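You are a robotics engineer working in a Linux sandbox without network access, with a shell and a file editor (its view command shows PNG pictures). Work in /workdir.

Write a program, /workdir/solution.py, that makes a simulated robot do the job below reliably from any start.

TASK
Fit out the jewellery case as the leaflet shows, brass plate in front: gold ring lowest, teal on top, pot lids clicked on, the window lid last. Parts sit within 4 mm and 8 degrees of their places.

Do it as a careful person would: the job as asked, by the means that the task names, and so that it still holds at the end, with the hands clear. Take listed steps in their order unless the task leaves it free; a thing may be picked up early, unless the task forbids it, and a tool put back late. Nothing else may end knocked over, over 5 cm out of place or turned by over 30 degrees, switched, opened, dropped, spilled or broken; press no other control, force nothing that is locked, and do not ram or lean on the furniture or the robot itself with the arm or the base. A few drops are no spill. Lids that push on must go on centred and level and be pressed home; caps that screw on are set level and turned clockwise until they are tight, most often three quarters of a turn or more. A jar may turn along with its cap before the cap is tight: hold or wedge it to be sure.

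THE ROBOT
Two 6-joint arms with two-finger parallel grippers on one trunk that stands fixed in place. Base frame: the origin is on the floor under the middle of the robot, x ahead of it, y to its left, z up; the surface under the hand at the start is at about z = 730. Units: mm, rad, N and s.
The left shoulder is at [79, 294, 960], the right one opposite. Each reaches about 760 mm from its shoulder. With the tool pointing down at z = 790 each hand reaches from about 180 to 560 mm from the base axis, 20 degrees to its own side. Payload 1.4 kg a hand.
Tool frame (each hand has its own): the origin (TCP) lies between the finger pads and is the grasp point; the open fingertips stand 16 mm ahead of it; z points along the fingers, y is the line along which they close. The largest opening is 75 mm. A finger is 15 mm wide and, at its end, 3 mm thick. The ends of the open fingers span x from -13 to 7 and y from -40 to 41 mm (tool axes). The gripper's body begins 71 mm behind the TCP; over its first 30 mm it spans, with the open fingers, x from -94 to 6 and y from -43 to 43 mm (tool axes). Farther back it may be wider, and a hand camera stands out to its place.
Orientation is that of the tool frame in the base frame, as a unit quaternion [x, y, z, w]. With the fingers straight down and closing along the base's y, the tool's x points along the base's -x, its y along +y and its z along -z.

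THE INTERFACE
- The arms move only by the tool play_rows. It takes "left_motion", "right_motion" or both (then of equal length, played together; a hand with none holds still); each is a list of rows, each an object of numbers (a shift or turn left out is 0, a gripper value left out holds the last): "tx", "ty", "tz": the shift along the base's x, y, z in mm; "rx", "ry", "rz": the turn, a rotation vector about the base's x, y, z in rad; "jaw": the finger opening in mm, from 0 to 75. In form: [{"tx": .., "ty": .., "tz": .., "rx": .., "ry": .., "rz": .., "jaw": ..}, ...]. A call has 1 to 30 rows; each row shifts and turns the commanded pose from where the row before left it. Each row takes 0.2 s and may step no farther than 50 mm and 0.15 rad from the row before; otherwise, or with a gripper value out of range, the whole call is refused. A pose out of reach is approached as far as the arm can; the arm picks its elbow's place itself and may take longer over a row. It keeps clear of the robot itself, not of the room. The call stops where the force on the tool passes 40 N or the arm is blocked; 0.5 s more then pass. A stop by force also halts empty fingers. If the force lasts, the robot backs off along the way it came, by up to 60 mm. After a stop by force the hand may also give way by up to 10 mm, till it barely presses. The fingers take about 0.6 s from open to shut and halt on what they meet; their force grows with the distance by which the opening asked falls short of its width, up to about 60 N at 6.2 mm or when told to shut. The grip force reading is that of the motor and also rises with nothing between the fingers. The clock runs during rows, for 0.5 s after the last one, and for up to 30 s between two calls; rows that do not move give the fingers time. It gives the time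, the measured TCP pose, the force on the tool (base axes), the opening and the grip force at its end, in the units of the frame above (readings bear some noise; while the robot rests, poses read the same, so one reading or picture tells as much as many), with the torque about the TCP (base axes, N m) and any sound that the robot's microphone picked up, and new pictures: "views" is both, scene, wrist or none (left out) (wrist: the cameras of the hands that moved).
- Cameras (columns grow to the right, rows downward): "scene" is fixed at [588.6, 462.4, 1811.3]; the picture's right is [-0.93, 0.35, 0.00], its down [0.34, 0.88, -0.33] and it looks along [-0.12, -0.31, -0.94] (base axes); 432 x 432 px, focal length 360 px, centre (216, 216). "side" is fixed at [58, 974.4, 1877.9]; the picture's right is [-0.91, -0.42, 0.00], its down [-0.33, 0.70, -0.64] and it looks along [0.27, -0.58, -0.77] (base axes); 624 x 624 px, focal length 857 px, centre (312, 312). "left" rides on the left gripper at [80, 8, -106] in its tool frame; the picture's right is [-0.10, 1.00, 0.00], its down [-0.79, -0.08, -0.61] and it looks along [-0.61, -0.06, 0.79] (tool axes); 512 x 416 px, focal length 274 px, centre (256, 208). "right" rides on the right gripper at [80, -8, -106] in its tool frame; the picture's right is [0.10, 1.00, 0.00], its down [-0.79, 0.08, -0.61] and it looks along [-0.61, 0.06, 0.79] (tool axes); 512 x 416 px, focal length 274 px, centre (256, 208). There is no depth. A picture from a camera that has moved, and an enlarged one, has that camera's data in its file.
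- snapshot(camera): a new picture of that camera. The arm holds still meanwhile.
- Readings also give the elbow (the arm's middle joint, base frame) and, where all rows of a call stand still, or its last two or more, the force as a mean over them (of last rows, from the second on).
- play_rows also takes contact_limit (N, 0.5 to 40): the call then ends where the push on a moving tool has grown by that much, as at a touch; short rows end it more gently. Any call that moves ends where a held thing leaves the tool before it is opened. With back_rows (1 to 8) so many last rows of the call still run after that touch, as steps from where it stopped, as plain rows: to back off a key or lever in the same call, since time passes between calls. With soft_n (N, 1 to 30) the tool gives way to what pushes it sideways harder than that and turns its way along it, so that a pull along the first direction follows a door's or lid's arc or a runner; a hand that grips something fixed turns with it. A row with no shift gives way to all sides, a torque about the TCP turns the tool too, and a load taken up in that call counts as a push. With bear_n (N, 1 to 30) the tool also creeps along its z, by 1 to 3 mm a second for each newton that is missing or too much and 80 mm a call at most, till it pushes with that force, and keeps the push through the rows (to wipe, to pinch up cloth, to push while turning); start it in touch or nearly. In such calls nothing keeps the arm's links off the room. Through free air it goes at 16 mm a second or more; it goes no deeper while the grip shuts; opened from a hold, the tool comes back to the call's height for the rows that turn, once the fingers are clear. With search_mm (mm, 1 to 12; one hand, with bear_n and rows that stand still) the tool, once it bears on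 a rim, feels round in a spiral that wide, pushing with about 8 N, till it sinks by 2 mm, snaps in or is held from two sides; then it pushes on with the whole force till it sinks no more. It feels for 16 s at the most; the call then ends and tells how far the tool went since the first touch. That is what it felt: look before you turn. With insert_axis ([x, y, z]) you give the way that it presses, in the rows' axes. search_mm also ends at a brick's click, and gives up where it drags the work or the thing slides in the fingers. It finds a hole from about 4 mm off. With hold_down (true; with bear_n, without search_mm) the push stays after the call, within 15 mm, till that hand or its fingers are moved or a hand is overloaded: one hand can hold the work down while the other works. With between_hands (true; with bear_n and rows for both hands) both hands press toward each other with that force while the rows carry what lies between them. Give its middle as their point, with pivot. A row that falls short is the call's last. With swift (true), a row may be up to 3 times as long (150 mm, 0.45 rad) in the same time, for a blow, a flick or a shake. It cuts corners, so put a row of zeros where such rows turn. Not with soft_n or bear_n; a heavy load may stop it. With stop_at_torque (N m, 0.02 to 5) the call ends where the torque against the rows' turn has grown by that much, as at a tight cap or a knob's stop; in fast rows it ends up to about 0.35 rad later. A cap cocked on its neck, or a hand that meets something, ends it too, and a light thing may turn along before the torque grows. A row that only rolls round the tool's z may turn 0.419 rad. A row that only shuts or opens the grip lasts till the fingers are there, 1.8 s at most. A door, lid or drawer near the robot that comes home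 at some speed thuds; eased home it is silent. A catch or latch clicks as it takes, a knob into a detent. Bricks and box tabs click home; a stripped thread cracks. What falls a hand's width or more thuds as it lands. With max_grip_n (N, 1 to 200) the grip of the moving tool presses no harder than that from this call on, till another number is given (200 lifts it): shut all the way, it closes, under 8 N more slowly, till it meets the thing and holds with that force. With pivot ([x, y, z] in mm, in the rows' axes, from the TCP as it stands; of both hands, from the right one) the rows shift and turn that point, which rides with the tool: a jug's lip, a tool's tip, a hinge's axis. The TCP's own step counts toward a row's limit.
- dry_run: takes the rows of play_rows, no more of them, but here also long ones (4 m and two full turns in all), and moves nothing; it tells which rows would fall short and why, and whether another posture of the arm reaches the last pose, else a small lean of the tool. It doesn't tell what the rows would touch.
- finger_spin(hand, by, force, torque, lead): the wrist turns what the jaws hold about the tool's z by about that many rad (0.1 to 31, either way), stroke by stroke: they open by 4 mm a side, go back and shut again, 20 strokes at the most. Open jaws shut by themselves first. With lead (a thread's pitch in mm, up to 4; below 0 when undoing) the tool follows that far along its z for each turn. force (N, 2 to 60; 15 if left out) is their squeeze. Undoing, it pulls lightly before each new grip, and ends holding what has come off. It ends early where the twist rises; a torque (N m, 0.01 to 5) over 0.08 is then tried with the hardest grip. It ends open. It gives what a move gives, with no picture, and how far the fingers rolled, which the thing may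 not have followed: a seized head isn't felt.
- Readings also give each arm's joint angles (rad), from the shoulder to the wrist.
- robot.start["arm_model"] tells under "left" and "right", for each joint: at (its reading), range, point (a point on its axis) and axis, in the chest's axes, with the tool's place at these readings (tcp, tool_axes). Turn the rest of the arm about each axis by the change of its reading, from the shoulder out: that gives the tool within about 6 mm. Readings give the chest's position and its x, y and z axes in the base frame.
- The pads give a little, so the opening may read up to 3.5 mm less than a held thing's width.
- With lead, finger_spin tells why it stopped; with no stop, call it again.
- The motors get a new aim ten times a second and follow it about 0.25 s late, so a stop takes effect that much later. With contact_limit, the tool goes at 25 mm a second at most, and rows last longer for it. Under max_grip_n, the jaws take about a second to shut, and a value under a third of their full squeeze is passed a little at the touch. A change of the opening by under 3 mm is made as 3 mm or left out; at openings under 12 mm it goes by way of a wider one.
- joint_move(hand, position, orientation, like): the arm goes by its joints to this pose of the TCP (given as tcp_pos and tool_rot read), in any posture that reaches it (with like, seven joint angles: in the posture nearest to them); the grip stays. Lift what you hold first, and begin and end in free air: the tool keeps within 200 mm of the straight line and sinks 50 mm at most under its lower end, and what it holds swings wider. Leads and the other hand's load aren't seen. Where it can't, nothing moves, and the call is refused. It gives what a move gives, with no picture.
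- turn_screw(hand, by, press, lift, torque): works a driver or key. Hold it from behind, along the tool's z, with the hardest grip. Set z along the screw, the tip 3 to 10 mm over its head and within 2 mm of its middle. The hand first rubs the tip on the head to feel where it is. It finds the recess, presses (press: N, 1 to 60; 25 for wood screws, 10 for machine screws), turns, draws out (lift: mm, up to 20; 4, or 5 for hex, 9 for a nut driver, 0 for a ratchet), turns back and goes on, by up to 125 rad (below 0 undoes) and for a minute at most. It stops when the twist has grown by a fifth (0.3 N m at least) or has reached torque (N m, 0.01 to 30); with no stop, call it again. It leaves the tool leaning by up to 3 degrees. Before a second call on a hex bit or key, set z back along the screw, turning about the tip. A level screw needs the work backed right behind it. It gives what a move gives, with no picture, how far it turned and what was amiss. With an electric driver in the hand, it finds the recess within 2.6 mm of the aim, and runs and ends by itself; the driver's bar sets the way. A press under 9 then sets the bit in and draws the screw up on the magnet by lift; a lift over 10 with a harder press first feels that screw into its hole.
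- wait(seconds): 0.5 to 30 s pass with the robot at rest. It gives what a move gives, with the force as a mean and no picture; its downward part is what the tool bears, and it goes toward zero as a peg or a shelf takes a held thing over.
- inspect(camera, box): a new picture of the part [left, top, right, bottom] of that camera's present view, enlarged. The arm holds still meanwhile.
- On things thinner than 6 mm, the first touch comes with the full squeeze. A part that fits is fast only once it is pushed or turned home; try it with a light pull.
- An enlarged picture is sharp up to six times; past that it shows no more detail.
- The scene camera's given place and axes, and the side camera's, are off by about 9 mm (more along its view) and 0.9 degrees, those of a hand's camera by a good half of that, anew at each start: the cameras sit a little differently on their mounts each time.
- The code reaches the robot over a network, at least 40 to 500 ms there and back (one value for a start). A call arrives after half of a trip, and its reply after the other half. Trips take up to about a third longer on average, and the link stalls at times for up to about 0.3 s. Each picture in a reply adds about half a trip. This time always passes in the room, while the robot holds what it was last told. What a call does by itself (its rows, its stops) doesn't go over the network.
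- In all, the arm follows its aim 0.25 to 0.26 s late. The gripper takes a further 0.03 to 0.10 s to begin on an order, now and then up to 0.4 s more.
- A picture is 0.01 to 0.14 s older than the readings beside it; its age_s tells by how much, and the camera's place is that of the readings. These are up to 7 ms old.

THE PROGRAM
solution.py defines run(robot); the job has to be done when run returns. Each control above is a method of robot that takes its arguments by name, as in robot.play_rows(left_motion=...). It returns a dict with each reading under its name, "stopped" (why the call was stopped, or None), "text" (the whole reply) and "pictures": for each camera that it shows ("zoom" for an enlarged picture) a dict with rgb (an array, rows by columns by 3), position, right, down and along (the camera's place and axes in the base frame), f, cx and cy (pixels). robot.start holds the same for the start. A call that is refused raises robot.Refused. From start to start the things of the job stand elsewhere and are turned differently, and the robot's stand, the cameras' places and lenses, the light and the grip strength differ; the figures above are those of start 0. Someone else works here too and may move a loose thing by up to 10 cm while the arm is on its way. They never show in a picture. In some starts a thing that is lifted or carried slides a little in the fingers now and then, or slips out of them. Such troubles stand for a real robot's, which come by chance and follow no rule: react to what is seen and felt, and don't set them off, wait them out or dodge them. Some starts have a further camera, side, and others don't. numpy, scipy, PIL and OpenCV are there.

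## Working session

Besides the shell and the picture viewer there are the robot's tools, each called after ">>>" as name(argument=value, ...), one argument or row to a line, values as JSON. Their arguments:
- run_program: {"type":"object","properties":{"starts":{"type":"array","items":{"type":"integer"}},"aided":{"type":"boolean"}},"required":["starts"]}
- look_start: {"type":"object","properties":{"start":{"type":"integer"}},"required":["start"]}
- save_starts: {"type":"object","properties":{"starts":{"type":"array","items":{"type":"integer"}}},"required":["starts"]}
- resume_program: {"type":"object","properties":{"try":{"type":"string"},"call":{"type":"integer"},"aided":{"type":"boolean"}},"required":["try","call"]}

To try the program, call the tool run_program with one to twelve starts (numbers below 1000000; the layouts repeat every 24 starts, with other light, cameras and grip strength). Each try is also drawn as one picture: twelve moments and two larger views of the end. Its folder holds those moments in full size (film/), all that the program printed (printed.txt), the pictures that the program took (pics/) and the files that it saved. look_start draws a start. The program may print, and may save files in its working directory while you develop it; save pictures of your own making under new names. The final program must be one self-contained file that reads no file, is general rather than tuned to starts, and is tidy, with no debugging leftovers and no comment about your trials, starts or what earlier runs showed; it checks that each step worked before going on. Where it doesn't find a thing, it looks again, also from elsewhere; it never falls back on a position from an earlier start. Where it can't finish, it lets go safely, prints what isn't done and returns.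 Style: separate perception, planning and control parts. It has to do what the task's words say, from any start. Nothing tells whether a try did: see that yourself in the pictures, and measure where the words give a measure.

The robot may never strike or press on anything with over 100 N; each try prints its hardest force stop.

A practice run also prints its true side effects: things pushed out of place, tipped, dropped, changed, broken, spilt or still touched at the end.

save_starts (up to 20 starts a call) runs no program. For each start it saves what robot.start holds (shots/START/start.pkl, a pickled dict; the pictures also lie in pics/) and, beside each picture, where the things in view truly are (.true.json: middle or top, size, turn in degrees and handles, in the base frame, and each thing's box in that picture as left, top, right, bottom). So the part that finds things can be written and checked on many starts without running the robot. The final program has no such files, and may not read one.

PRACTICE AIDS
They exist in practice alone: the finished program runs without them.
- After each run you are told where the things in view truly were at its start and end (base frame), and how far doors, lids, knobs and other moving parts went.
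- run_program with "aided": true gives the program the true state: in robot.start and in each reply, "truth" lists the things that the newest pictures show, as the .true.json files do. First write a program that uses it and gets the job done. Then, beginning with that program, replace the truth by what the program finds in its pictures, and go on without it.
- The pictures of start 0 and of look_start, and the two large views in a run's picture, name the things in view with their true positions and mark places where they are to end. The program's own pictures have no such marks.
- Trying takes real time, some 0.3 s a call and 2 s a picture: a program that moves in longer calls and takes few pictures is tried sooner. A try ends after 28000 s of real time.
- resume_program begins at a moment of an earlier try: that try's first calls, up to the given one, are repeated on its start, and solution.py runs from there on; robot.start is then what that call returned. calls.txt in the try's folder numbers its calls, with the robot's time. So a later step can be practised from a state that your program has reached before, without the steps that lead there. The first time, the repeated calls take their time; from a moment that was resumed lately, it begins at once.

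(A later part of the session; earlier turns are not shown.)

```bash
cd /workdir; cat src/60_hand.py src/20_arm.py
```

```text
# ============================================================================ control

STILL = np.zeros(6)
SHOULDER = np.eye(6)[1]


def surest_step(rows, error, allowed, scatter):
    """The joint step, with some of the allowed joints, that promises the least error given the scatter of a step."""
    def step_with(used):
        chosen = rows * used
        return np.linalg.solve(chosen.T @ chosen + np.eye(6) / 0.1 ** 2, chosen.T @ error)

    def promise(step):
        return np.sum((error - rows @ step) ** 2) + np.sum((rows * scatter(step) * (step != 0)) ** 2)

    return min(map(step_with, grid(*[range(1 + each) for each in allowed])[1:]), key=promise)


class Hand:
    """One arm with its gripper and camera. It is steered joint by joint, ahead of each joint's friction."""

    ROW_KEYS = ('tx', 'ty', 'tz', 'rx', 'ry', 'rz')
    ROW_GRAIN = np.repeat([10, 10000], 3)
    STIFFNESS = np.array([80, 80, 80, 10, 10, 10]) * 1e3
    JERK = np.array([0.4, 0.8, 2.5, 0.4, 0.4, 0.4]) / 1e3
    HOP_SCATTER = np.array([1.0, 4, 5, 1.5, 1.2, 1.5]) / 1e3
    KICK = np.array([4, 9, 0, 2.5, 5, 3]) / 1e3

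    def __init__(self, robot, side):
        self.robot, self.side = robot, side
        self.kinematics = Kinematics(robot.start, side)
        self.calibration = Calibration(self.kinematics, robot.start, side)
        self.friction = Friction(self.kinematics)
        self.motor = self.aim = self.kinematics.motor_angles(robot.start, side)
        self.command = self.kinematics.pose(self.aim)
        self.slack = self.heading = STILL
        self.kicks = {sign: self.KICK.copy() for sign in (1, -1)}
        self.snapped = False
        self.grasp = self.load = self.partner = None
        self.reply, self.picture = robot.start, robot.start['pictures'][side]

    @property
    def q(self):
        return self.calibration.links(self.motor, self.slack)

    @property
    def pose(self):
        return self.kinematics.pose(self.q)

    @property
    def gap(self):
        return self.reply[f'{self.side}_finger_gap']

    @property
    def holding(self):
        return bool(self.grasp) and self.gap > max(self.grasp.width - 4.8, self.grasp.width / 2)

    @property
    def cargo(self):
        """Points round the held part, in the tool frame."""
        return apply(inverse(self.grasp.pose), self.load.shape.hull) if self.grasp else np.zeros((0, 3))

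    @property
    def foot(self):
        """The middle of the held part's underside, in the tool frame."""
        return inverse(self.grasp.pose)[:3, 3]

    @property
    def force(self):
        return np.array(self.reply.get(f'{self.side}_mean force', self.reply[f'{self.side}_force']))

    @property
    def body(self):
        return Body(Gripper(self.gap), self.pose)

    def view(self):
        """What the hand's camera sees now."""
        if self.picture is None:
            self.picture = self.listen(self.robot.snapshot(camera=self.side))['pictures'][self.side]
        return View(self.picture, self.pose @ self.calibration.mount, [self.body])

    def closeup(self, point, width=135):
        """An enlarged view of about so many mm round a point."""
        plain = View(self.robot.start['pictures'][self.side], self.pose @ self.calibration.mount, [self.body])
        half = plain.size / 2 * min(width * plain.scale(point) / plain.size[0], 1)
        middle = plain.project(point).clip(half, plain.size - half)
        box = np.r_[middle - half, middle + half].round().astype(int).tolist()
        return View(self.listen(self.robot.inspect(camera=self.side, box=box))['pictures']['zoom'], plain.camera, plain.hands)

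    def aim_for(self, q, direction):
        """The motor aims that bring the links to q, moving in the given directions (0: stay)."""
        motor = q - self.calibration.bias(q - self.calibration.offset) + self.calibration.play * direction
        return motor + self.lead(q, direction)

    def lead(self, q, direction):
        """How far the aims must be ahead of the motors, for friction and for the weight of the held part."""
        lifting = self.kinematics.jacobian(q)[2] * self.load.kind.weight / self.STIFFNESS if self.load else 0
        return self.friction.lead(q, direction) + lifting

    def take_in(self, reply, direction=STILL):
        motor = self.kinematics.motor_angles(reply, self.side)
        drifted = np.clip(self.slack + (motor - self.motor) / np.maximum(self.calibration.play, 5e-4), -1, 1)
        self.reply, self.motor, self.slack = reply, motor, np.where(direction, direction, drifted)
        self.picture = (reply.get('pictures') or {}).get(self.side)
        self.listen(reply)

    def listen(self, reply):
        """Note whether the last that was heard of a lid was its snapping on."""
        for sound in re.findall('snap|click|pop', ' '.join(re.findall('^heard:.*', reply['text'], re.MULTILINE))):
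            self.snapped = self.partner.snapped = sound != 'pop'
        return reply

    def restart(self):
        """Give the robot the present posture as its aim, so that both count rows from the same pose again."""
        self.aim, self.heading = self.kinematics.confined(self.aim_for(self.q, STILL)), STILL
        self.command = pose = self.kinematics.pose(self.aim)
        log('   restart', self.side, pose[:3, 3]) #dev
        try:
            self.take_in(self.robot.joint_move(hand=self.side, position=pose[:3, 3].tolist(), like=list(self.reply[f'{self.side}_joint angles']),
                                               orientation=Rotation.from_matrix(pose[:3, :3]).as_quat().tolist()))
        except self.robot.Refused as refusal:
            raise Trouble(f'the {self.side} arm cannot go on: {refusal}') from refusal

    def play(self, aims, direction=STILL, jaw=None, look=False, **options):
        """Send one row for each set of motor aims, and take in the readings."""
        rows = []
        for aim in aims:
            self.aim = self.kinematics.confined(aim)
            step = difference(self.kinematics.pose(self.aim), self.command)
            parts = int(max(norm(step[:3]) / 49, norm(step[3:]) / 0.148)) + 1
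            step = np.round(step / parts * self.ROW_GRAIN) / self.ROW_GRAIN
            rows += [dict(zip(self.ROW_KEYS, step.tolist())) for _ in range(parts)]
            self.command = nudged(self.command, step * parts)
        if jaw is not None:
            rows[0]['jaw'] = float(np.clip(jaw, 0, 75))
        for first in range(0, len(rows), 30):
            shown = {'views': 'wrist'} if look and first + 30 >= len(rows) else {}
            reply = self.robot.play_rows(**{f'{self.side}_motion': rows[first:first + 30]}, **shown, **options)
            self.partner.take_in(reply)
            if reply['stopped'] or 'out of reach' in reply['text']:
                self.take_in(reply)
                self.restart()
                if reply['stopped']:
                    raise Trouble(f'the {self.side} arm stopped: {reply["stopped"]}')
                raise OutOfReach(f'the {self.side} arm fell short')
        self.take_in(reply, direction)

    def follow(self, path, speed=32.0, free=True, **options):
        """Move along a list of joint angles at about so many mm a row, easing in at the end."""
        path = np.array([self.q, *path])
        poses = [self.kinematics.pose(q) for q in path]
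        steps = np.array([difference(b, a) for a, b in itertools.pairwise(poses)])
        lengths = np.r_[0, np.cumsum(np.max([norm(steps[:, :3], axis=1), 280 * norm(steps[:, 3:], axis=1),
                                             200 * np.abs(np.diff(path, axis=0)).max(1)], axis=0) + 1e-6)]
        left, stride = [0.0], min(speed, 3.0)
        while left[-1] + 1.3 * stride < lengths[-1]:
            left.append(left[-1] + stride)
            stride = min(speed, stride * 1.9, (lengths[-1] - left[-1]) / 2 + 3)
        rows = np.array([np.interp(lengths[-1] - np.array(left[::-1]), lengths, column) for column in path.T]).T
        aims = [self.aim_for(path[0], 0.8 * np.sign(rows[0] - path[0]) * (np.abs(rows[0] - path[0]) > 0.002))]
        direction, mark, run = STILL, path[0], STILL
        for q in rows:
            moved = np.abs(q - mark) > 0.002
            heading = np.where(moved, np.sign(q - mark), direction)
            run = np.where(heading == direction, run, 0) + np.abs(q - mark) * moved
            direction, mark = heading, np.where(moved, q, mark)
            aims.append(self.aim_for(q, direction))
        self.heading = direction
        self.play(aims + aims[-1:], direction * (run > 0.006), **options)
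        if free and np.abs(self.q - path[-1]).max() < 0.025:
            if self.load and self.load.kind.weight > 1: log('   leads', direction * (run > 0.015), 1e3 * (self.aim - self.motor - self.lead(self.q, direction)), self.kinematics.jacobian(self.q)[2] / 80) #dev
            self.friction.learn(self.q, direction * (run > 0.015), self.aim - self.motor - self.lead(self.q, direction))

    def go(self, poses, **options):
        """Move the tool through a list of poses."""
        self.follow([self.kinematics.nearest(pose) for pose in poses], **options)

    def travel(self, poses, **options):
        """Move through free air, and make sure of arriving."""
        try:
            self.go(poses, **options)
            if np.abs(self.q - self.kinematics.nearest(poses[-1])).max() < 0.035:
                return
            log('   off goal', (self.q - self.kinematics.solve(poses[-1])[0]) * 1e3) #dev
            self.restart()
        except OutOfReach:
            pass
        self.go(straight(self.pose, poses[-1]), **options)

    def set_jaw(self, opening, **options):
        self.play([self.aim], jaw=opening, **options)

    def relax(self):
        """Stop pressing on whatever the tool touches."""
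        self.heading = STILL
        self.play([self.aim_for(self.q, STILL)] * 2)

    def rise(self):
        """Stop pressing, and draw the hand straight up to where it can travel."""
        self.relax()
        self.go(straight(self.pose, hover_over(shift(Z * 10) @ self.pose, self.cargo)), speed=12, free=False)

    def miss(self, goal, point):
        """By how much the tool is off a goal: the shift that a point of it lacks, and the turn."""
        return np.r_[apply(goal, point) - apply(self.pose, point), difference(goal, self.pose)[3:]]

    def creep(self, goal, point, tolerance):
        """Make one small step to a goal, weighing the miss of a point on the tool and the turn by a tolerance.

        A joint that goes on in its last direction makes a surer step than one that has to turn round, and
        the elbow moves in jerks, so of all sets of joints the one is used that promises the least miss.
        """
        q, error = self.q, self.miss(goal, point) / tolerance
        rows = self.kinematics.jacobian(q, apply(self.pose, point)) / np.array(tolerance)[:, None]
        step = surest_step(rows, error, [1] * 6, lambda each: self.JERK + 0.6 * self.friction.NOISE * (np.sign(each) != self.heading))
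        step /= max(1, np.abs(step).max() / 0.06)
        direction = np.sign(step)
        fresh = self.aim_for(q + step, direction * np.where(np.abs(step) < 0.008, 0.9, 1.0))
        aim = np.where((direction == self.heading) | (direction == 0), self.aim + step, fresh)
        self.heading = np.where(direction, direction, self.heading)
        # The robot ignores very small steps, so the shoulder is rocked within its friction on the way.
        self.play([aim - SHOULDER * 0.012 * (self.heading[1] or 1), aim, aim])

    def hop(self, step):
        """Turn joints by small angles, one after the other and each from rest, while friction holds the others."""
        direction, start = np.sign(step), self.motor
        stroke = step + self.calibration.play * (direction - self.slack) * np.abs(direction)
        kicks = np.where(direction > 0, self.kicks[1], -self.kicks[-1])
        rest = start + self.lead(self.q, STILL)
        driven = start + stroke + self.lead(self.q, direction) + kicks
        aims = [rest]
        for joint in np.eye(6, dtype=bool)[direction != 0]:
            rest = rest + stroke * joint
            aims += [np.where(joint, driven, rest)] * 3 + [rest]
        self.heading = STILL
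        self.play(aims)
        _hops.append((_R.calls, self.side, step, stroke, self.motor - start, kicks)) #dev
        made = (self.motor - start) * direction
        shortfall = np.clip(np.abs(stroke) - made, -0.006, 0.006) + 0.002 * (made < 0.25 * np.abs(stroke))
        for sign, learnt in self.kicks.items():
            learnt += 0.35 * shortfall * (direction == sign) * (1 - SHOULDER)
            learnt.clip(self.KICK - 0.011, self.KICK + 0.011, out=learnt)

    def poise(self, goal, point, weights, tolerance, height):
        """Hold a point on the tool at a height from which the shoulder alone will swing it to a goal.

        The weights turn the miss that it would have there into shares of what is allowed. The last corrections are
        made without the shoulder and the elbow, which cannot make fine steps. Tells whether none was needed.
        """
        q = self.kinematics.nearest(goal)
        start = self.kinematics.pose(q + SHOULDER * height / self.kinematics.jacobian(q, apply(goal, point))[2, 1])
        for count in range(8):
            miss, rows = self.miss(start, point), self.kinematics.jacobian(self.q, apply(self.pose, point))
            at_goal = weights @ (np.eye(6) - np.outer(rows[:, 1], np.eye(6)[2]) / rows[2, 1])
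            error, effects = at_goal @ miss, at_goal @ rows
            log('   poise', error, '%.1f' % miss[2]) #dev
            if np.abs(error).max() < (1 if count else 1.3) and -5 < miss[2] < 1.2:
                return count == 0
            step = surest_step(effects, error, [1, 0, 0, 1, 1, not self.load.kind.round], lambda _: self.HOP_SCATTER)
            lack = miss[2] - rows[2] @ step
            if np.abs(error - effects @ step).max() < 0.95 and np.abs(step).max() < 0.03:
                self.hop(step + SHOULDER * lack / rows[2, 1] * (not -5 < lack < 1.2))
            else:
                self.creep(start, point, tolerance)
        return False

    def swing(self, point, level):
        """Lower a point on the tool to a level by the shoulder alone, until it is held up; gives how far it is short."""
        for extra in (0, 0.004, 0.009):
            here = apply(self.pose, point)
            if here[2] < level + 1.2:
                break
            self.hop(SHOULDER * ((level - here[2]) / self.kinematics.jacobian(self.q, here)[2, 1] + extra))
        return apply(self.pose, point)[2] - level

    def trim(self, goal, point, tolerance, tries=5):
        """Bring a point on the tool to where it is at the goal."""
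        for _ in range(tries):
            if np.abs(self.miss(goal, point) / tolerance).max() < 1:
                break
            self.creep(goal, point, tolerance)
        log('   trim', _, self.miss(goal, point) * [1, 1, 1, 1e3, 1e3, 1e3]) #dev

    def sink(self, goal, point, tolerance, stride=4.0):
        """Lower a point on the tool to its goal step by step, until it is held up; gives how far it is short."""
        height = least = -self.miss(goal, point)[2]
        waits = 0
        while height > 1.2 and waits < 3:
            stage = shift(Z * max(height - (3 if waits else stride), 0)) @ goal
            self.creep(stage, point, tolerance)
            height = -self.miss(goal, point)[2]
            log('   sink %.1f' % height, self.miss(stage, point) * [1, 1, 1, 1e3, 1e3, 1e3], self.force[2]) #dev
            waits = 0 if height < least - 1 else waits + 1 + (self.force[2] > 6.5)
            least = min(least, height)
        return height

    def press(self, force):
        """Push down with the fingertips, with a further force that grows slowly; it leans half as much as they do."""
        push = force * unit(self.pose[:3, 2] - Z)
        change = self.kinematics.jacobian(self.q, apply(self.pose, Gripper.TIP * Z))[:3].T @ push / self.STIFFNESS
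        self.play([self.aim + share * change for share in (0.25, 0.5, 0.75, 1, 1, 1)])

# ============================================================================ models of the arms

JOINTS = [0, 1, 3, 4, 5, 6]
STAND_TOP = 876.0


def _spin(axis, angles):
    """Rotation matrices about one coordinate axis for an array of angles."""
    i, j = (axis + 1) % 3, (axis + 2) % 3
    out = np.zeros(np.shape(angles) + (3, 3))
    out[..., axis, axis] = 1
    out[..., i, i] = out[..., j, j] = np.cos(angles)
    out[..., j, i] = np.sin(angles)
    out[..., i, j] = -out[..., j, i]
    return out


def stand_room(points):
    """How far points are from where the robot halts before its own stand: the top plate and the two pedestals on it."""
    x, y, z = np.moveaxis(points, -1, 0)
    plate = np.max([x - 163, z - STAND_TOP, np.abs(y) - 450], axis=0)
    return np.minimum(plate, np.maximum(np.hypot(x - 60, np.abs(y) - 300) - 75, z - 1060))


class Kinematics:
    """A yaw joint, three pitch joints, a side joint and a roll joint, solved in closed form.

    Angles are counted right-handed from the pose with arm and tool pointing straight up.
    """

    ZERO = np.array([0, 0, 0, 0, np.pi / 2, 0])

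    def __init__(self, start, side):
        model = start['arm_model'][side]
        points = np.array(model['point'])[JOINTS] + np.round(start['chest position'])
        axes = unit(np.array(model['axis'])[JOINTS])
        motion, at, along = np.eye(4), [], []
        for point, axis, angle in zip(points, axes, self.ZERO - np.array(model['at'])[JOINTS]):
            at.append(apply(motion, point))
            along.append(motion[:3, :3] @ axis)
            motion = motion @ turn(axis * angle, point)
        tcp = apply(motion, model['tcp'] + np.round(start['chest position']))
        wrist = np.r_[at[5][:2], at[4][2]]
        self.signs = np.sign(np.sum(along * np.array([Z, Y, Y, Y, X, Z]), axis=1))
        self.limits = np.sort(self.angles(np.array(model['range']).T), axis=0)
        self.base = np.r_[at[0][:2], at[1][2]]
        self.links = np.diff([self.base, at[1], at[2], at[3], wrist, tcp], axis=0) * [1, 0, 1]
        self.straight = -np.arctan2(self.links[2, 0], self.links[2, 2])

    def angles(self, readings):
        return (np.asarray(readings)[..., JOINTS] - self.ZERO) * self.signs

    def chain(self, q):
        """The tool pose, a point on each joint axis, and the axes."""
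        rotation, point, points, axes = np.eye(3), self.base, [], []
        for axis, angle, link in zip((2, 1, 1, 1, 0, 2), q, (0, 1, 2, 3, None, 4)):
            points.append(point)
            axes.append(rotation[:, axis])
            rotation = rotation @ _spin(axis, angle)
            if link is not None:
                point = point + rotation @ self.links[link]
        return frame(rotation, point), np.array(points), np.array(axes)

    def pose(self, q):
        return self.chain(q)[0]

    def jacobian(self, q, point=None):
        pose, points, axes = self.chain(q)
        point = pose[:3, 3] if point is None else point
        return np.vstack([np.cross(axes, point - points).T, axes.T])

    def solve(self, poses):
        """Elbow-up joint angles for one pose or many, and how far they are from any limit."""
        rotation = poses[..., :3, :3]
        wrist = poses[..., :3, 3] - rotation @ self.links[4] - self.base
        heading = np.arctan2(wrist[..., 1], wrist[..., 0])
        local = _spin(2, -heading) @ rotation
        pitch = np.arctan2(local[..., 0, 2], local[..., 2, 2]) % (2 * np.pi)
        out = np.hypot(wrist[..., 0], wrist[..., 1]) - self.links[0, 0] - self.links[3, 2] * np.sin(pitch)
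        up = wrist[..., 2] - self.links[3, 2] * np.cos(pitch)
        upper, fore = norm(self.links[1]), norm(self.links[2])
        cosine = (out ** 2 + up ** 2 - upper ** 2 - fore ** 2) / (2 * upper * fore)
        bend = np.arccos(np.clip(cosine, -1, 1))
        shoulder = np.arctan2(out, up) - np.arctan2(fore * np.sin(bend), upper + fore * np.cos(bend))
        elbow = bend + self.straight
        q = np.stack([heading, shoulder, elbow, pitch - shoulder - elbow,
                      -np.arcsin(np.clip(local[..., 1, 2], -1, 1)),
                      np.arctan2(local[..., 1, 0], local[..., 1, 1])], -1)
        room = np.minimum(q - self.limits[0], self.limits[1] - q).min(-1)
        return q, np.minimum(room, np.where(cosine < 1, bend - 0.2, 0.8 - cosine))

    def confined(self, q):
        """The nearest joint angles that the arm can be told to take."""
        low = self.limits[0].copy()
        low[2] = self.straight + 0.1
        return np.clip(q, low + 0.005, self.limits[1] - 0.005)

    def nearest(self, pose):
        """Joint angles for a pose; where it is out of reach, the tool leans as little as will bring it there."""
        across = unit(np.cross(Z, pose[:3, 3] - self.base))
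        q, room = self.solve(pose)
        if room < 0.03:
            leans = np.array(sorted(span(0.6, 0.01), key=abs))
            q, room = self.solve(np.array([turn(across * lean, pose[:3, 3]) @ pose for lean in leans]))
            q = q[np.argmax(np.minimum(room, 0.03) - 0.1 * np.abs(leans))]
        return self.confined(q)

    def limbs(self, q):
        """Balls, as centre and radius, that cover the arm and its hand."""
        pose, points, _ = self.chain(q)
        spine = np.vstack([np.linspace(a, b, 7) for a, b in itertools.pairwise(points[1:5])])
        return np.vstack([np.c_[spine, np.full(len(spine), 50)], np.pad(apply(pose, Gripper(75).skin()[::5]), ((0, 0), (0, 1)), constant_values=8)])

    def weight_torques(self, q):
        """Roughly what the arm's own weight puts on each joint, in N m."""
        pose, points, axes = self.chain(q)
        masses = [(1.3, points[1:3].mean(0), 2), (1.0, points[2:4].mean(0), 3), (0.6, points[3:5].mean(0), 4),
                  (0.25, apply(pose, [-44, 0, -130]), 5), (0.7, apply(pose, [-40, 0, -80]), 6)]
        torques = np.zeros(6)
        for mass, centre, carriers in masses:
            lever = centre - points[:carriers]
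            torques[:carriers] += 0.00981 * mass * (lever[:, 0] * axes[:carriers, 1] - lever[:, 1] * axes[:carriers, 0])
        return torques

    def motor_angles(self, reply, side):
        """The joint readings, sharpened by the finer readings of the tool and the elbow."""
        q = self.angles(reply[f'{side}_joint angles'])
        tool = frame(Rotation.from_quat(reply[f'{side}_tool_rot']).as_matrix(), reply[f'{side}_tcp_pos'])
        pose, points, _ = self.chain(q)
        rows = np.vstack([self.jacobian(q), self.jacobian(q, points[2])[:3] * [1, 1, 0, 0, 0, 0], np.eye(6)])
        misses = np.r_[difference(tool, pose), reply[f'{side}_elbow'] - points[2], np.zeros(6)]
        noise = np.repeat([0.12, 0.0009, 0.15, 0.0006], [3, 3, 3, 6])
        return q + np.linalg.lstsq(rows / noise[:, None], misses / noise, rcond=None)[0]
```

```bash
cd /workdir; cat src/40_survey.py; cat dev/harness.py; cat dev/ov.py; python3 dev/ov.py 032
```

```text
def find_fingers(view, hand):
    """The fit of the open fingers in the hand's own picture."""
    shape, tool = Gripper(hand.gap).edges(), hand.pose
    bare = View(hand.picture, view.camera)
    offsets = grid(span(9, 1), span(9, 1), span(12, 3)) @ view.camera[:3, :3].T
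    scores = bare.match(bare.outline(shape, tool), offsets, 1.5)
    prior = belief([5, 5, 5, 0.008, 0.008, 0.008])
    return refine([bare], shape, shift(offsets[scores.argmax()]) @ tool, prior, expected=tool)


def find_case(view, guess, reach, swing, shape=CASE):
    """The fit of the case near a guess, in a picture whose camera may be some degrees off."""
    tile = min(reach, 60)
    poses = [shift([x, y, 0]) @ guess @ turn(Z * yaw)
             for x, y in grid(*[span(reach, 2 * tile)] * 2) for yaw in span(swing, 0.05)]
    found = sweep([view], shape, poses, grid(span(tile, 3), span(tile, 3), [0]), 3, keep=6)
    prior = belief([40, 40, 25, 0.1, 0.1, 0.1])
    fits = [refine([view], shape, pose, prior, reaches=(12, 9, 6, 4, 3, 2.5)) for _, pose in found]
    return max(fits, key=lambda fit: fit.support * fit.count / (fit.count + 60))



# Glare can wash a colour out, so it counts for little where a part is expected anyway.
GLARE = 0.3


def appraise(view, part, fit, others, doubt):
    """How surely a fitted pose is that of the part, from 0 to 1: by its edges, less a doubt if the colour is wrong."""
    core = apply(fit.pose, part.shape.core)
    seen = view.sees(core, others, border=1)
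    if seen.sum() < 5:
        return 0.0
    colour = view.likeness(part.colour, core[seen]).mean()
    return fit.support * fit.count / (fit.count + 8) * (1 - doubt * max(0.0, 1 - colour / 0.7))


def locate(view, part, guess, reach, others, swing=0.0, doubt=1.0):
    """The best fit of a part that rests within so many mm and rad of a guess, and its score."""
    scale, size = view.scale(guess[:3, 3]), part.kind.radius
    step = max(1.5 / scale, reach / 14)
    centre = apply(guess, part.shape.core.mean(0))
    poses = [turn(Z * yaw, centre) @ guess for yaw in span(swing * (not part.kind.round or tilt_of(guess) > 0.15), 2.5 * step / size)]
    prior = belief([10, 10, 4, part.kind.wobble, part.kind.wobble, 0.15])
    fits = settle([view], part.shape, poses, grid(span(reach, step), span(reach, step), span(4, 4)), step, prior, others)
    return max(((appraise(view, part, fit, others, doubt), fit) for fit in fits), key=lambda item: item[0])


def surroundings(pose):
    """The area of the table, as a pose and half sizes, into which a thing may have been moved."""
    return standing(*pose[:2, 3], MAT, np.arctan2(pose[1, 0], pose[0, 0])), (120, 120)


def view_worth(views, points, others):
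    """How well each view shows each group of points."""
    return np.array([view.sees(points.reshape(-1, 3), others).reshape(points.shape[:2]).mean(1) ** 3 * view.scale(points.mean(1))
                     for view in views])


def hunches(views, part, area, swing, others):
    """Poses, best first, at which edges and colour suggest a part in an area (pose, half sizes) of the table."""
    kind, (middle, halves) = part.kind, area
    tile, step = np.clip(kind.radius, 40, 100), np.clip(kind.radius / 15, 2, 4)
    spots = apply(middle, grid(span(halves[0] + tile / 2, tile), span(halves[1] + tile / 2, tile), [0]))
    worth = view_worth(views, spots[:, None] + grid(span(tile / 2, tile / 2), span(tile / 2, tile / 2), [15]), others)
    yaws = span(swing, min(2.5 * step / kind.radius, 0.6))
    attitudes = np.array([standing(0, 0, 0, yaw_of(middle) + yaw) @ rest for rest in kind.rests for yaw in yaws
                          if tilt_of(rest) > 0.1 or abs(yaw) <= np.pi / len(kind.twins)])
    cores = apply(attitudes, part.shape.core[:24])
    coarse, fine = (grid(span(tile / 2, each), span(tile / 2, each), [0]) for each in (min(10, kind.radius / 3), step))
    found = []
    for spot, worths in zip(spots, worth.T):
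        for view in [views[k] for k in np.argsort(-worths)[:2] if worths[k] > 0.2]:
            if view.likeness(part.colour, spot + coarse + cores[0, :4, None]).max() < 0.5:
                continue
            colours = view.likeness(part.colour, spot + cores[:, None] + coarse[:, None]).mean(2).max(1)
            for k in np.flatnonzero(colours > max(0.4, 0.8 * colours.max())):
                outline = view.outline(part.shape, shift(spot) @ attitudes[k], spacing=5.0)
                scores = (view.match(outline, fine, max(1, round(step * view.scale(spot)))) / (len(outline.points) + 12)
                          * np.minimum(view.likeness(part.colour, spot + cores[k] + fine[:, None]).mean(1) / 0.7, 1))
                found.append((scores.max(), shift(spot + fine[scores.argmax()]) @ attitudes[k]))
    return [pose for score, pose in sorted(found, key=lambda item: -item[0]) if score > 0.1]


def overlap(part, pose, bodies):
    """The share of a part at a pose that would be inside other bodies."""
    core = apply(pose, part.shape.core)
    return max([np.mean(body.distance(core, 2) < 0.5) for body in bodies], default=0)


def candidates(views, part, area, swing, others, count):
    """Scores and poses of the likeliest finds of a part, each tested in the views that show it best."""
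    tried, found = [], []
    for pose in hunches(views, part, area, swing, others):
        rivals = [other for other in tried if norm(apply(other, part.shape.core.mean(0)) - apply(pose, part.shape.core.mean(0))) < 20]
        if len(tried) >= count or len(rivals) >= len(part.kind.rests) or any(abs(tilt_of(other) - tilt_of(pose)) < 0.5 for other in rivals):
            continue
        tried.append(pose)
        worths = view_worth(views, apply(pose, part.shape.core[None, :30]), others)[:, 0]
        best = [k for k in np.argsort(-worths)[:3] if worths[k] > max(0.2, 0.4 * worths.max())]
        results = [locate(views[k], part, pose, 10, others, 3 / part.kind.radius) for k in best]
        if results:
            scores = np.array([score for score, _ in results])
            found.append(((scores.max() + scores.mean()) / 2, results[(scores * worths[best] ** 0.3).argmax()][1].pose))
    return found


def find_parts(views, scene, parts, area, swing=np.pi):
    """Give those of the parts a pose that the views show in an area of the table; returns the others."""
    for part in parts:
        part.pose = None
    others, finds = [Body(CASE, scene.case)], []
    for _, alike in itertools.groupby(parts, lambda part: (part.kind, part.colour)):
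        alike = list(alike)
        finds += [(score, pose, alike) for score, pose in candidates(views, alike[0], area, swing, others, 2 + 2 * len(alike) * len(alike[0].kind.rests))]
    for score, pose, alike in sorted(finds, key=lambda item: -item[0]):
        if alike: log('  find', alike[0].name, round(score * 100), pose[:3, 3], round(tilt_of(pose) / DEG)) #dev
        if alike and score > 0.42 and overlap(alike[0], pose, scene.bodies()) < 0.2 and not scene.within_case(pose):
            alike.pop(0).pose = pose
    return [part for part in parts if part.pose is None]


def fit_case(views, scene, others=(), but=None, reach=12):
    """The fit of the case with its contents, within so many mm of where it was last seen."""
    shape, prior = scene.filled_case(but), belief([8, 8, 6, 0.015, 0.015, 0.03])
    poses = [scene.case @ turn(Z * yaw) for yaw in span(reach / 400, 0.03)]
    fits = settle(views[:1], shape, poses, grid(span(reach, 1.5), span(reach, 1.5), span(min(reach, 6), 3)), 1.5, prior, others, keep=2)
    best = max(fits, key=lambda fit: fit.support)
    return refine(views, shape, best.pose, prior, others, reaches=(3.5, 2.5)) if len(views) > 1 else best


def fit_seated(views, part, others):
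    """The fit of a part in the case, at its last pose or else aside of it or higher up, and its score."""
    lean = 0.03 if part.kind.round else 0.1
    prior, results = belief([6, 6, 3, lean, lean, 0.1]), []
    for reach, heights, step in ((4, [0, 3], 1.0), (14, np.arange(0, 37, 3), 1.5)):
        poses = [part.pose @ turn(Z * yaw) for yaw in span(0.02 * reach * (not part.kind.round), 2.5 * step / part.kind.radius)]
        fits = settle(views, part.shape, poses, grid(span(reach, step), span(reach, step), heights), step, prior, others)
        results += [(max(appraise(view, part, fit, others, GLARE) for view in views), fit) for fit in fits]
        if max(score for score, _ in results) > 0.5:
            break
    return max(results, key=lambda item: item[0])


def fit_load(views, part, tool, guess, others, slide):
    """The fit of a held part that may have slid by some mm between the pads, and its score."""
    poses = [turn(tool[:3, 1] * angle, tool[:3, 3]) @ guess for angle in span(slide / 35, 2.0 / part.kind.radius)]
    prior = belief([2.5, 0.5, 2.5, 0.015, 0.06, 0.02], tool)
    fits = [refine(views, part.shape, guess, prior, others, reaches=(6, 4, 3, 2.5))]
    fits += settle(views, part.shape, poses, grid(span(slide, 1), [0], span(slide, 1)) @ tool[:3, :3].T, 1, prior, others, keep=2)
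    best = int(np.argmax([fit.support + 0.02 * (fit is fits[0]) for fit in fits]))
    return max(appraise(view, part, fits[best], others, GLARE) for view in views), fits[best]

import time,pickle,base64,traceback,zlib,os
np.set_printoptions(precision=1,suppress=True,linewidth=220,floatmode='fixed',sign=' ')
_out=open('out.txt','w');_t0=time.time();_kept=[];_creeps=[];_hops=[];_R=None;os.makedirs('k',exist_ok=True)
def log(*a): print('%d|'%(_R.calls if _R else 0),*a,file=_out,flush=True)
PARTCAP=330;TIMECAP=6000
class Proxy:
    def __init__(s,robot,start,calls): s.r=robot;s.start=start;s.Refused=robot.Refused;s.calls=s.mark=calls;s.time=0;s.truth={}
    def __getattr__(s,n):
        def f(**k):
            s.calls+=1
            if s.calls-s.mark>PARTCAP or time.time()-_t0>TIMECAP: log('CAP');raise Stop
            r=getattr(s.r,n)(**k);s.time=r.get('time',s.time)
            for p in (r.get('pictures') or {}).values(): p['call']=s.calls
            extra=[l[:260] for l in r['text'].split('\n') if l.strip() and not l.startswith(('picture','left joints allow','right joints allow','time:','stops so far','left_','right_','chest '))]
            if n not in('inspect','snapshot') and (r.get('stopped') or extra): log('   TEXT',r.get('stopped'),extra)
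            if r.get('truth'): s.truth=r['truth']
            return r
        return f
_vi=View.__init__
def _vinit(s,picture,camera,hands=()): _vi(s,picture,camera,hands);s.call=picture.get('call',0)
View.__init__=_vinit
def keep(tag,views,bodies):
    ims=[]
    for v in views:
        im=np.ascontiguousarray(v.rgb[:,:,::-1])
        for b in bodies:
            if not v.sees(apply(b.pose,b.shape.ridges[::7,:3])).any(): continue
            for p in v.outline(b.shape,b.pose,[o for o in bodies if o is not b],spacing=6).pixels: cv2.circle(im,tuple(int(round(c*16)) for c in p),10,(0,255,255),-1,cv2.LINE_AA,4)
        cv2.putText(im,'%d %s'%(v.call,tag),(3,410),0,.5,(255,255,255),1);ims.append(im)
    while len(ims)>2 and len(ims)%3: ims.append(ims[0]*0)
    cv2.imwrite('k/%04d.jpg'%_R.calls,np.vstack([np.hstack(ims[i:i+3]) for i in range(0,len(ims),3)]),[1,88])
    _kept.append((tag,_R.calls,[(v.call,v.camera,v.focal,v.centre,[(h.pose,h.shape.gap) for h in v.hands]) for v in views],scene_state(_J.scene),[h.grasp and tuple(h.grasp) for h in _J.hands]))
def describe(m,p,sc):
    t=p.pose@m.start@m.grasp.pose;g=(m.release if m.halt else destination(sc,p)@m.release)
    rel='halt(%d,%d)t%d'%(*g[:2,3],tilt_of(g)/DEG) if m.halt else 'h%d t%d'%(lowest(p.shape,m.release)+.5,tilt_of(m.release)/DEG+.5)
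    mis=min(norm(difference(m.start@tw,np.eye(4))[3:]) for tw in p.kind.twins)/DEG
    return '%s w%d o%d s%d/%d%s %s c%.1f'%(m.hand.side[0].upper(),m.grasp.width,m.opening,np.arccos(min(1,-t[2,2]))/DEG+.5,np.arccos(min(1,-(g@m.grasp.pose)[2,2]))/DEG+.5,' mis%d'%mis if mis>1 else '',rel,m.cost)
def scene_state(sc): return dict(case=sc.case,table=sc.table,rack=sc.rack and sc.rack.pose,parts=[(p.name,p.place,p.pose,p.inside,[sc.parts.index(o) for o in p.onto],p.racked) for p in sc.parts])
def scene_from(st):
    sc=Scene(st['case']);sc.table=st['table'];sc.rack=None if st['rack'] is None else Body(RACK,st['rack']);pool=sc.parts;sc.parts=[]
    for name,place,pose,inside,onto,*racked in st['parts']:
        p=next(q for q in pool if q.name==name);pool.remove(p);p.pose=pose;p.inside=inside;p.racked=racked[0] if racked else 'divider' in name
        if p.kind is ROLL: p.place=place
        sc.parts.append(p)
    for p,t in zip(sc.parts,st['parts']): p.onto=[sc.parts[k] for k in t[4]]
    return sc
def light(r): return {k:v for k,v in r.items() if k not in('pictures','truth')}
class Stop(Exception): pass
def checkpoint(job,part):
    if part.inside: return
    k=job.scene.parts.index(part)
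    start=light(_R.start);start['pictures']={s:{a:b for a,b in _R.start['pictures'][s].items() if a!='rgb'} for s in('left','right')}
    st=dict(start=start,calls=_R.calls,scene=scene_state(job.scene),busy=[h in job.busy for h in job.hands],
            hands=[dict(kicks=h.kicks,command=h.command,heading=h.heading,motor=h.motor,aim=h.aim,slack=h.slack,reply=light(h.reply),dev=h.calibration.deviations,terms=h.friction.terms,spread=h.friction.spread) for h in job.hands])
    pickle.dump(st,open('ck%d.pkl'%k,'wb'));pickle.dump(_kept,open('kept.pkl','wb'));pickle.dump(_hops,open('hops.pkl','wb'))
    log('=== %d %s  sim %d real %d cpu %d'%(k,part.name,_R.time,time.time()-_t0,time.process_time()))
    _R.mark=_R.calls
    if k>=STOP: raise Stop
def run(robot):
    global _R,_J
    st=pickle.loads(zlib.decompress(base64.b64decode(STATE))) if STATE else None
    if st:
        for p in st['start']['pictures'].values(): p['rgb']=np.zeros((416,512,3),np.uint8)
    _R=Proxy(robot,st['start'] if st else robot.start,st['calls'] if st else 0);_J=job=Job(_R)
    if st:
        job.scene=scene_from(st['scene']);job.busy={h for h,b in zip(job.hands,st['busy']) if b}
        for h,d in zip(job.hands,st['hands']):
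            h.motor,h.aim,h.slack,h.reply,h.picture=d['motor'],d['aim'],d['slack'],d['reply'],None;h.command=d.get('command',h.kinematics.pose(d['aim']));h.calibration.adopt(d['dev']);h.kicks=d.get('kicks',h.kicks);h.heading=d.get('heading',STILL);h.friction.terms,h.friction.spread=d['terms'],d['spread']
    try:
        if 'experiment' in globals(): experiment(job)
        else:
            try: job.do()
            except Trouble as t: log('GIVE UP',t);print('GIVE UP',t)
            job.withdraw()
    except Stop: print('dev stop')
    except Exception: log(traceback.format_exc());print(traceback.format_exc()[-300:])
    log('END sim %d real %d cpu %d'%(_R.time,time.time()-_t0,time.process_time()));pickle.dump(_kept,open('kept.pkl','wb'));pickle.dump(_hops,open('hops.pkl','wb'))
"""ov.py RUNPREFIX : per part calls, gate tries, troubles"""
import sys,glob,re,collections
for d in sorted(glob.glob(f'/workdir/runs/{sys.argv[1]}*')):
    L=open(d+'/out.txt').read().split('\n');out=[];cur=None;tr=collections.Counter()
    def flush(c):
        if cur: out.append('%s:%d%s%s'%(cur['n'],c-cur['c'],'p%d'%cur['p'] if cur['p']>1 else '','('+','.join('%s*%d'%kv for kv in cur['g'].items())+')' if cur['g'] else '')+('T%d'%cur['t'] if cur['t'] else ''))
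    for l in L:
        m=re.match(r'(\d+)\| (.*)',l)
        if not m: continue
        c=int(m[1]);t=m[2].strip()
        if t.startswith('==='):
            flush(c);n=re.match(r'=== \d+ (.*?)  sim',t)[1];cur=dict(n=''.join(w[:2] if i else w[:2] for i,w in enumerate(n.split())),c=c,g=collections.Counter(),t=0,p=0)
        elif t.startswith('END'): flush(c);out.append('| '+t)
        elif cur and t.startswith('GATE'):
            m=re.search(r' (\d+) try (\d+)',t)
            if int(m[2]): cur['g'][m[1]]+=1
        elif cur and t.startswith('gap '): cur['p']+=1
        elif t.startswith('TROUBLE'):
            tr[t[8:70]]+=1
            if cur: cur['t']+=1
        elif t.startswith(('LOST','GIVE','CAP')): tr[t[:60]]+=1
        elif 'Traceback' in t: tr['CRASH']+=1
    print(d.split('/')[-1],' '.join(out));print('    ',dict(tr))
032_start48 lodi:73 shdi:60 shdi:76(28*1) ripo:61 pi:48 riro:214p2(34*6,50*1)T1 riro:281p3(34*2,0*3)T1 riro:92p2 gori:38 siri:35 teri:32 grpo:108(3*3) repo:100p2(3*1) whpo:164(3*6) grpoli:77 repoli:71(6*1) whpoli:64 wili:71 | END sim 3264 real 5859 cpu 571
     {'the ring roll does not go in': 2}
032_start51 lodi:99 shdi:58 shdi:56 ripo:72(3*1) pi:45 riro:331p2(50*4,34*8)T3 | END sim 1166 real 2233 cpu 275
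     {'the case is not where it was': 1, 'the ring roll does not go in': 2, 'CAP': 1}
032_start53 lodi:66 shdi:60 shdi:59 ripo:62 riro:202p2(34*6,50*1)T1 riro:177p2(34*1,0*1)T1 pi:74p2 riro:109p2(0*1) gori:36 siri:40 teri:51T1 grpo:73p2 repo:129p2(3*2) whpo:82p2 grpoli:65 repoli:55 whpoli:66 wili:73 | END sim 2964 real 5084 cpu 517
     {'the ring roll does not go in': 2, 'the left arm stopped: stopped in row 3 (left hand): the force ': 1}
032_start55 lodi:57 shdi:67 shdi:56 ripo:59 riro:87p2 riro:239p2(34*6,50*1)T2 pi:72(0*2) riro:124p3T1 gori:30 siri:31 teri:33 grpo:40 repo:41 whpo:53 grpoli:66 repoli:331p2(6*7)T1 | END sim 2790 real 5301 cpu 903
     {'the ring roll is not under the hand': 2, 'the ring roll does not go in': 1, 'the red pot lid does not go in': 1, 'CAP': 1}
032_start57 lodi:93 shdi:55 shdi:86(28*1) ripo:83p2T1 pi:44 riro:76(50*1) riro:331(34*11)T2 | END sim 1352 real 2550 cpu 295
     {'the left arm fell short': 1, 'the ring roll does not go in': 2, 'CAP': 1}
032_start58 lodi:84 shdi:73(28*1) shdi:63 riro:108(50*3) ripo:43 riro:331p2(34*5,50*1)T4 | END sim 1280 real 2403 cpu 259
     {'the case is not where it was': 3, 'the ring roll does not go in': 1, 'CAP': 1}
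032_start62 lodi:58 shdi:57 shdi:57 riro:180p2(34*6)T1 ripo:46 pi:80(0*3) riro:331(34*7)T5 | END sim 1441 real 2744 cpu 313
     {'the ring roll does not go in': 2, 'the case is not where it was': 4, 'CAP': 1}
032_start67 | END sim 41 real 59 cpu 10
     {'GIVE UP the case was not found': 1}
```

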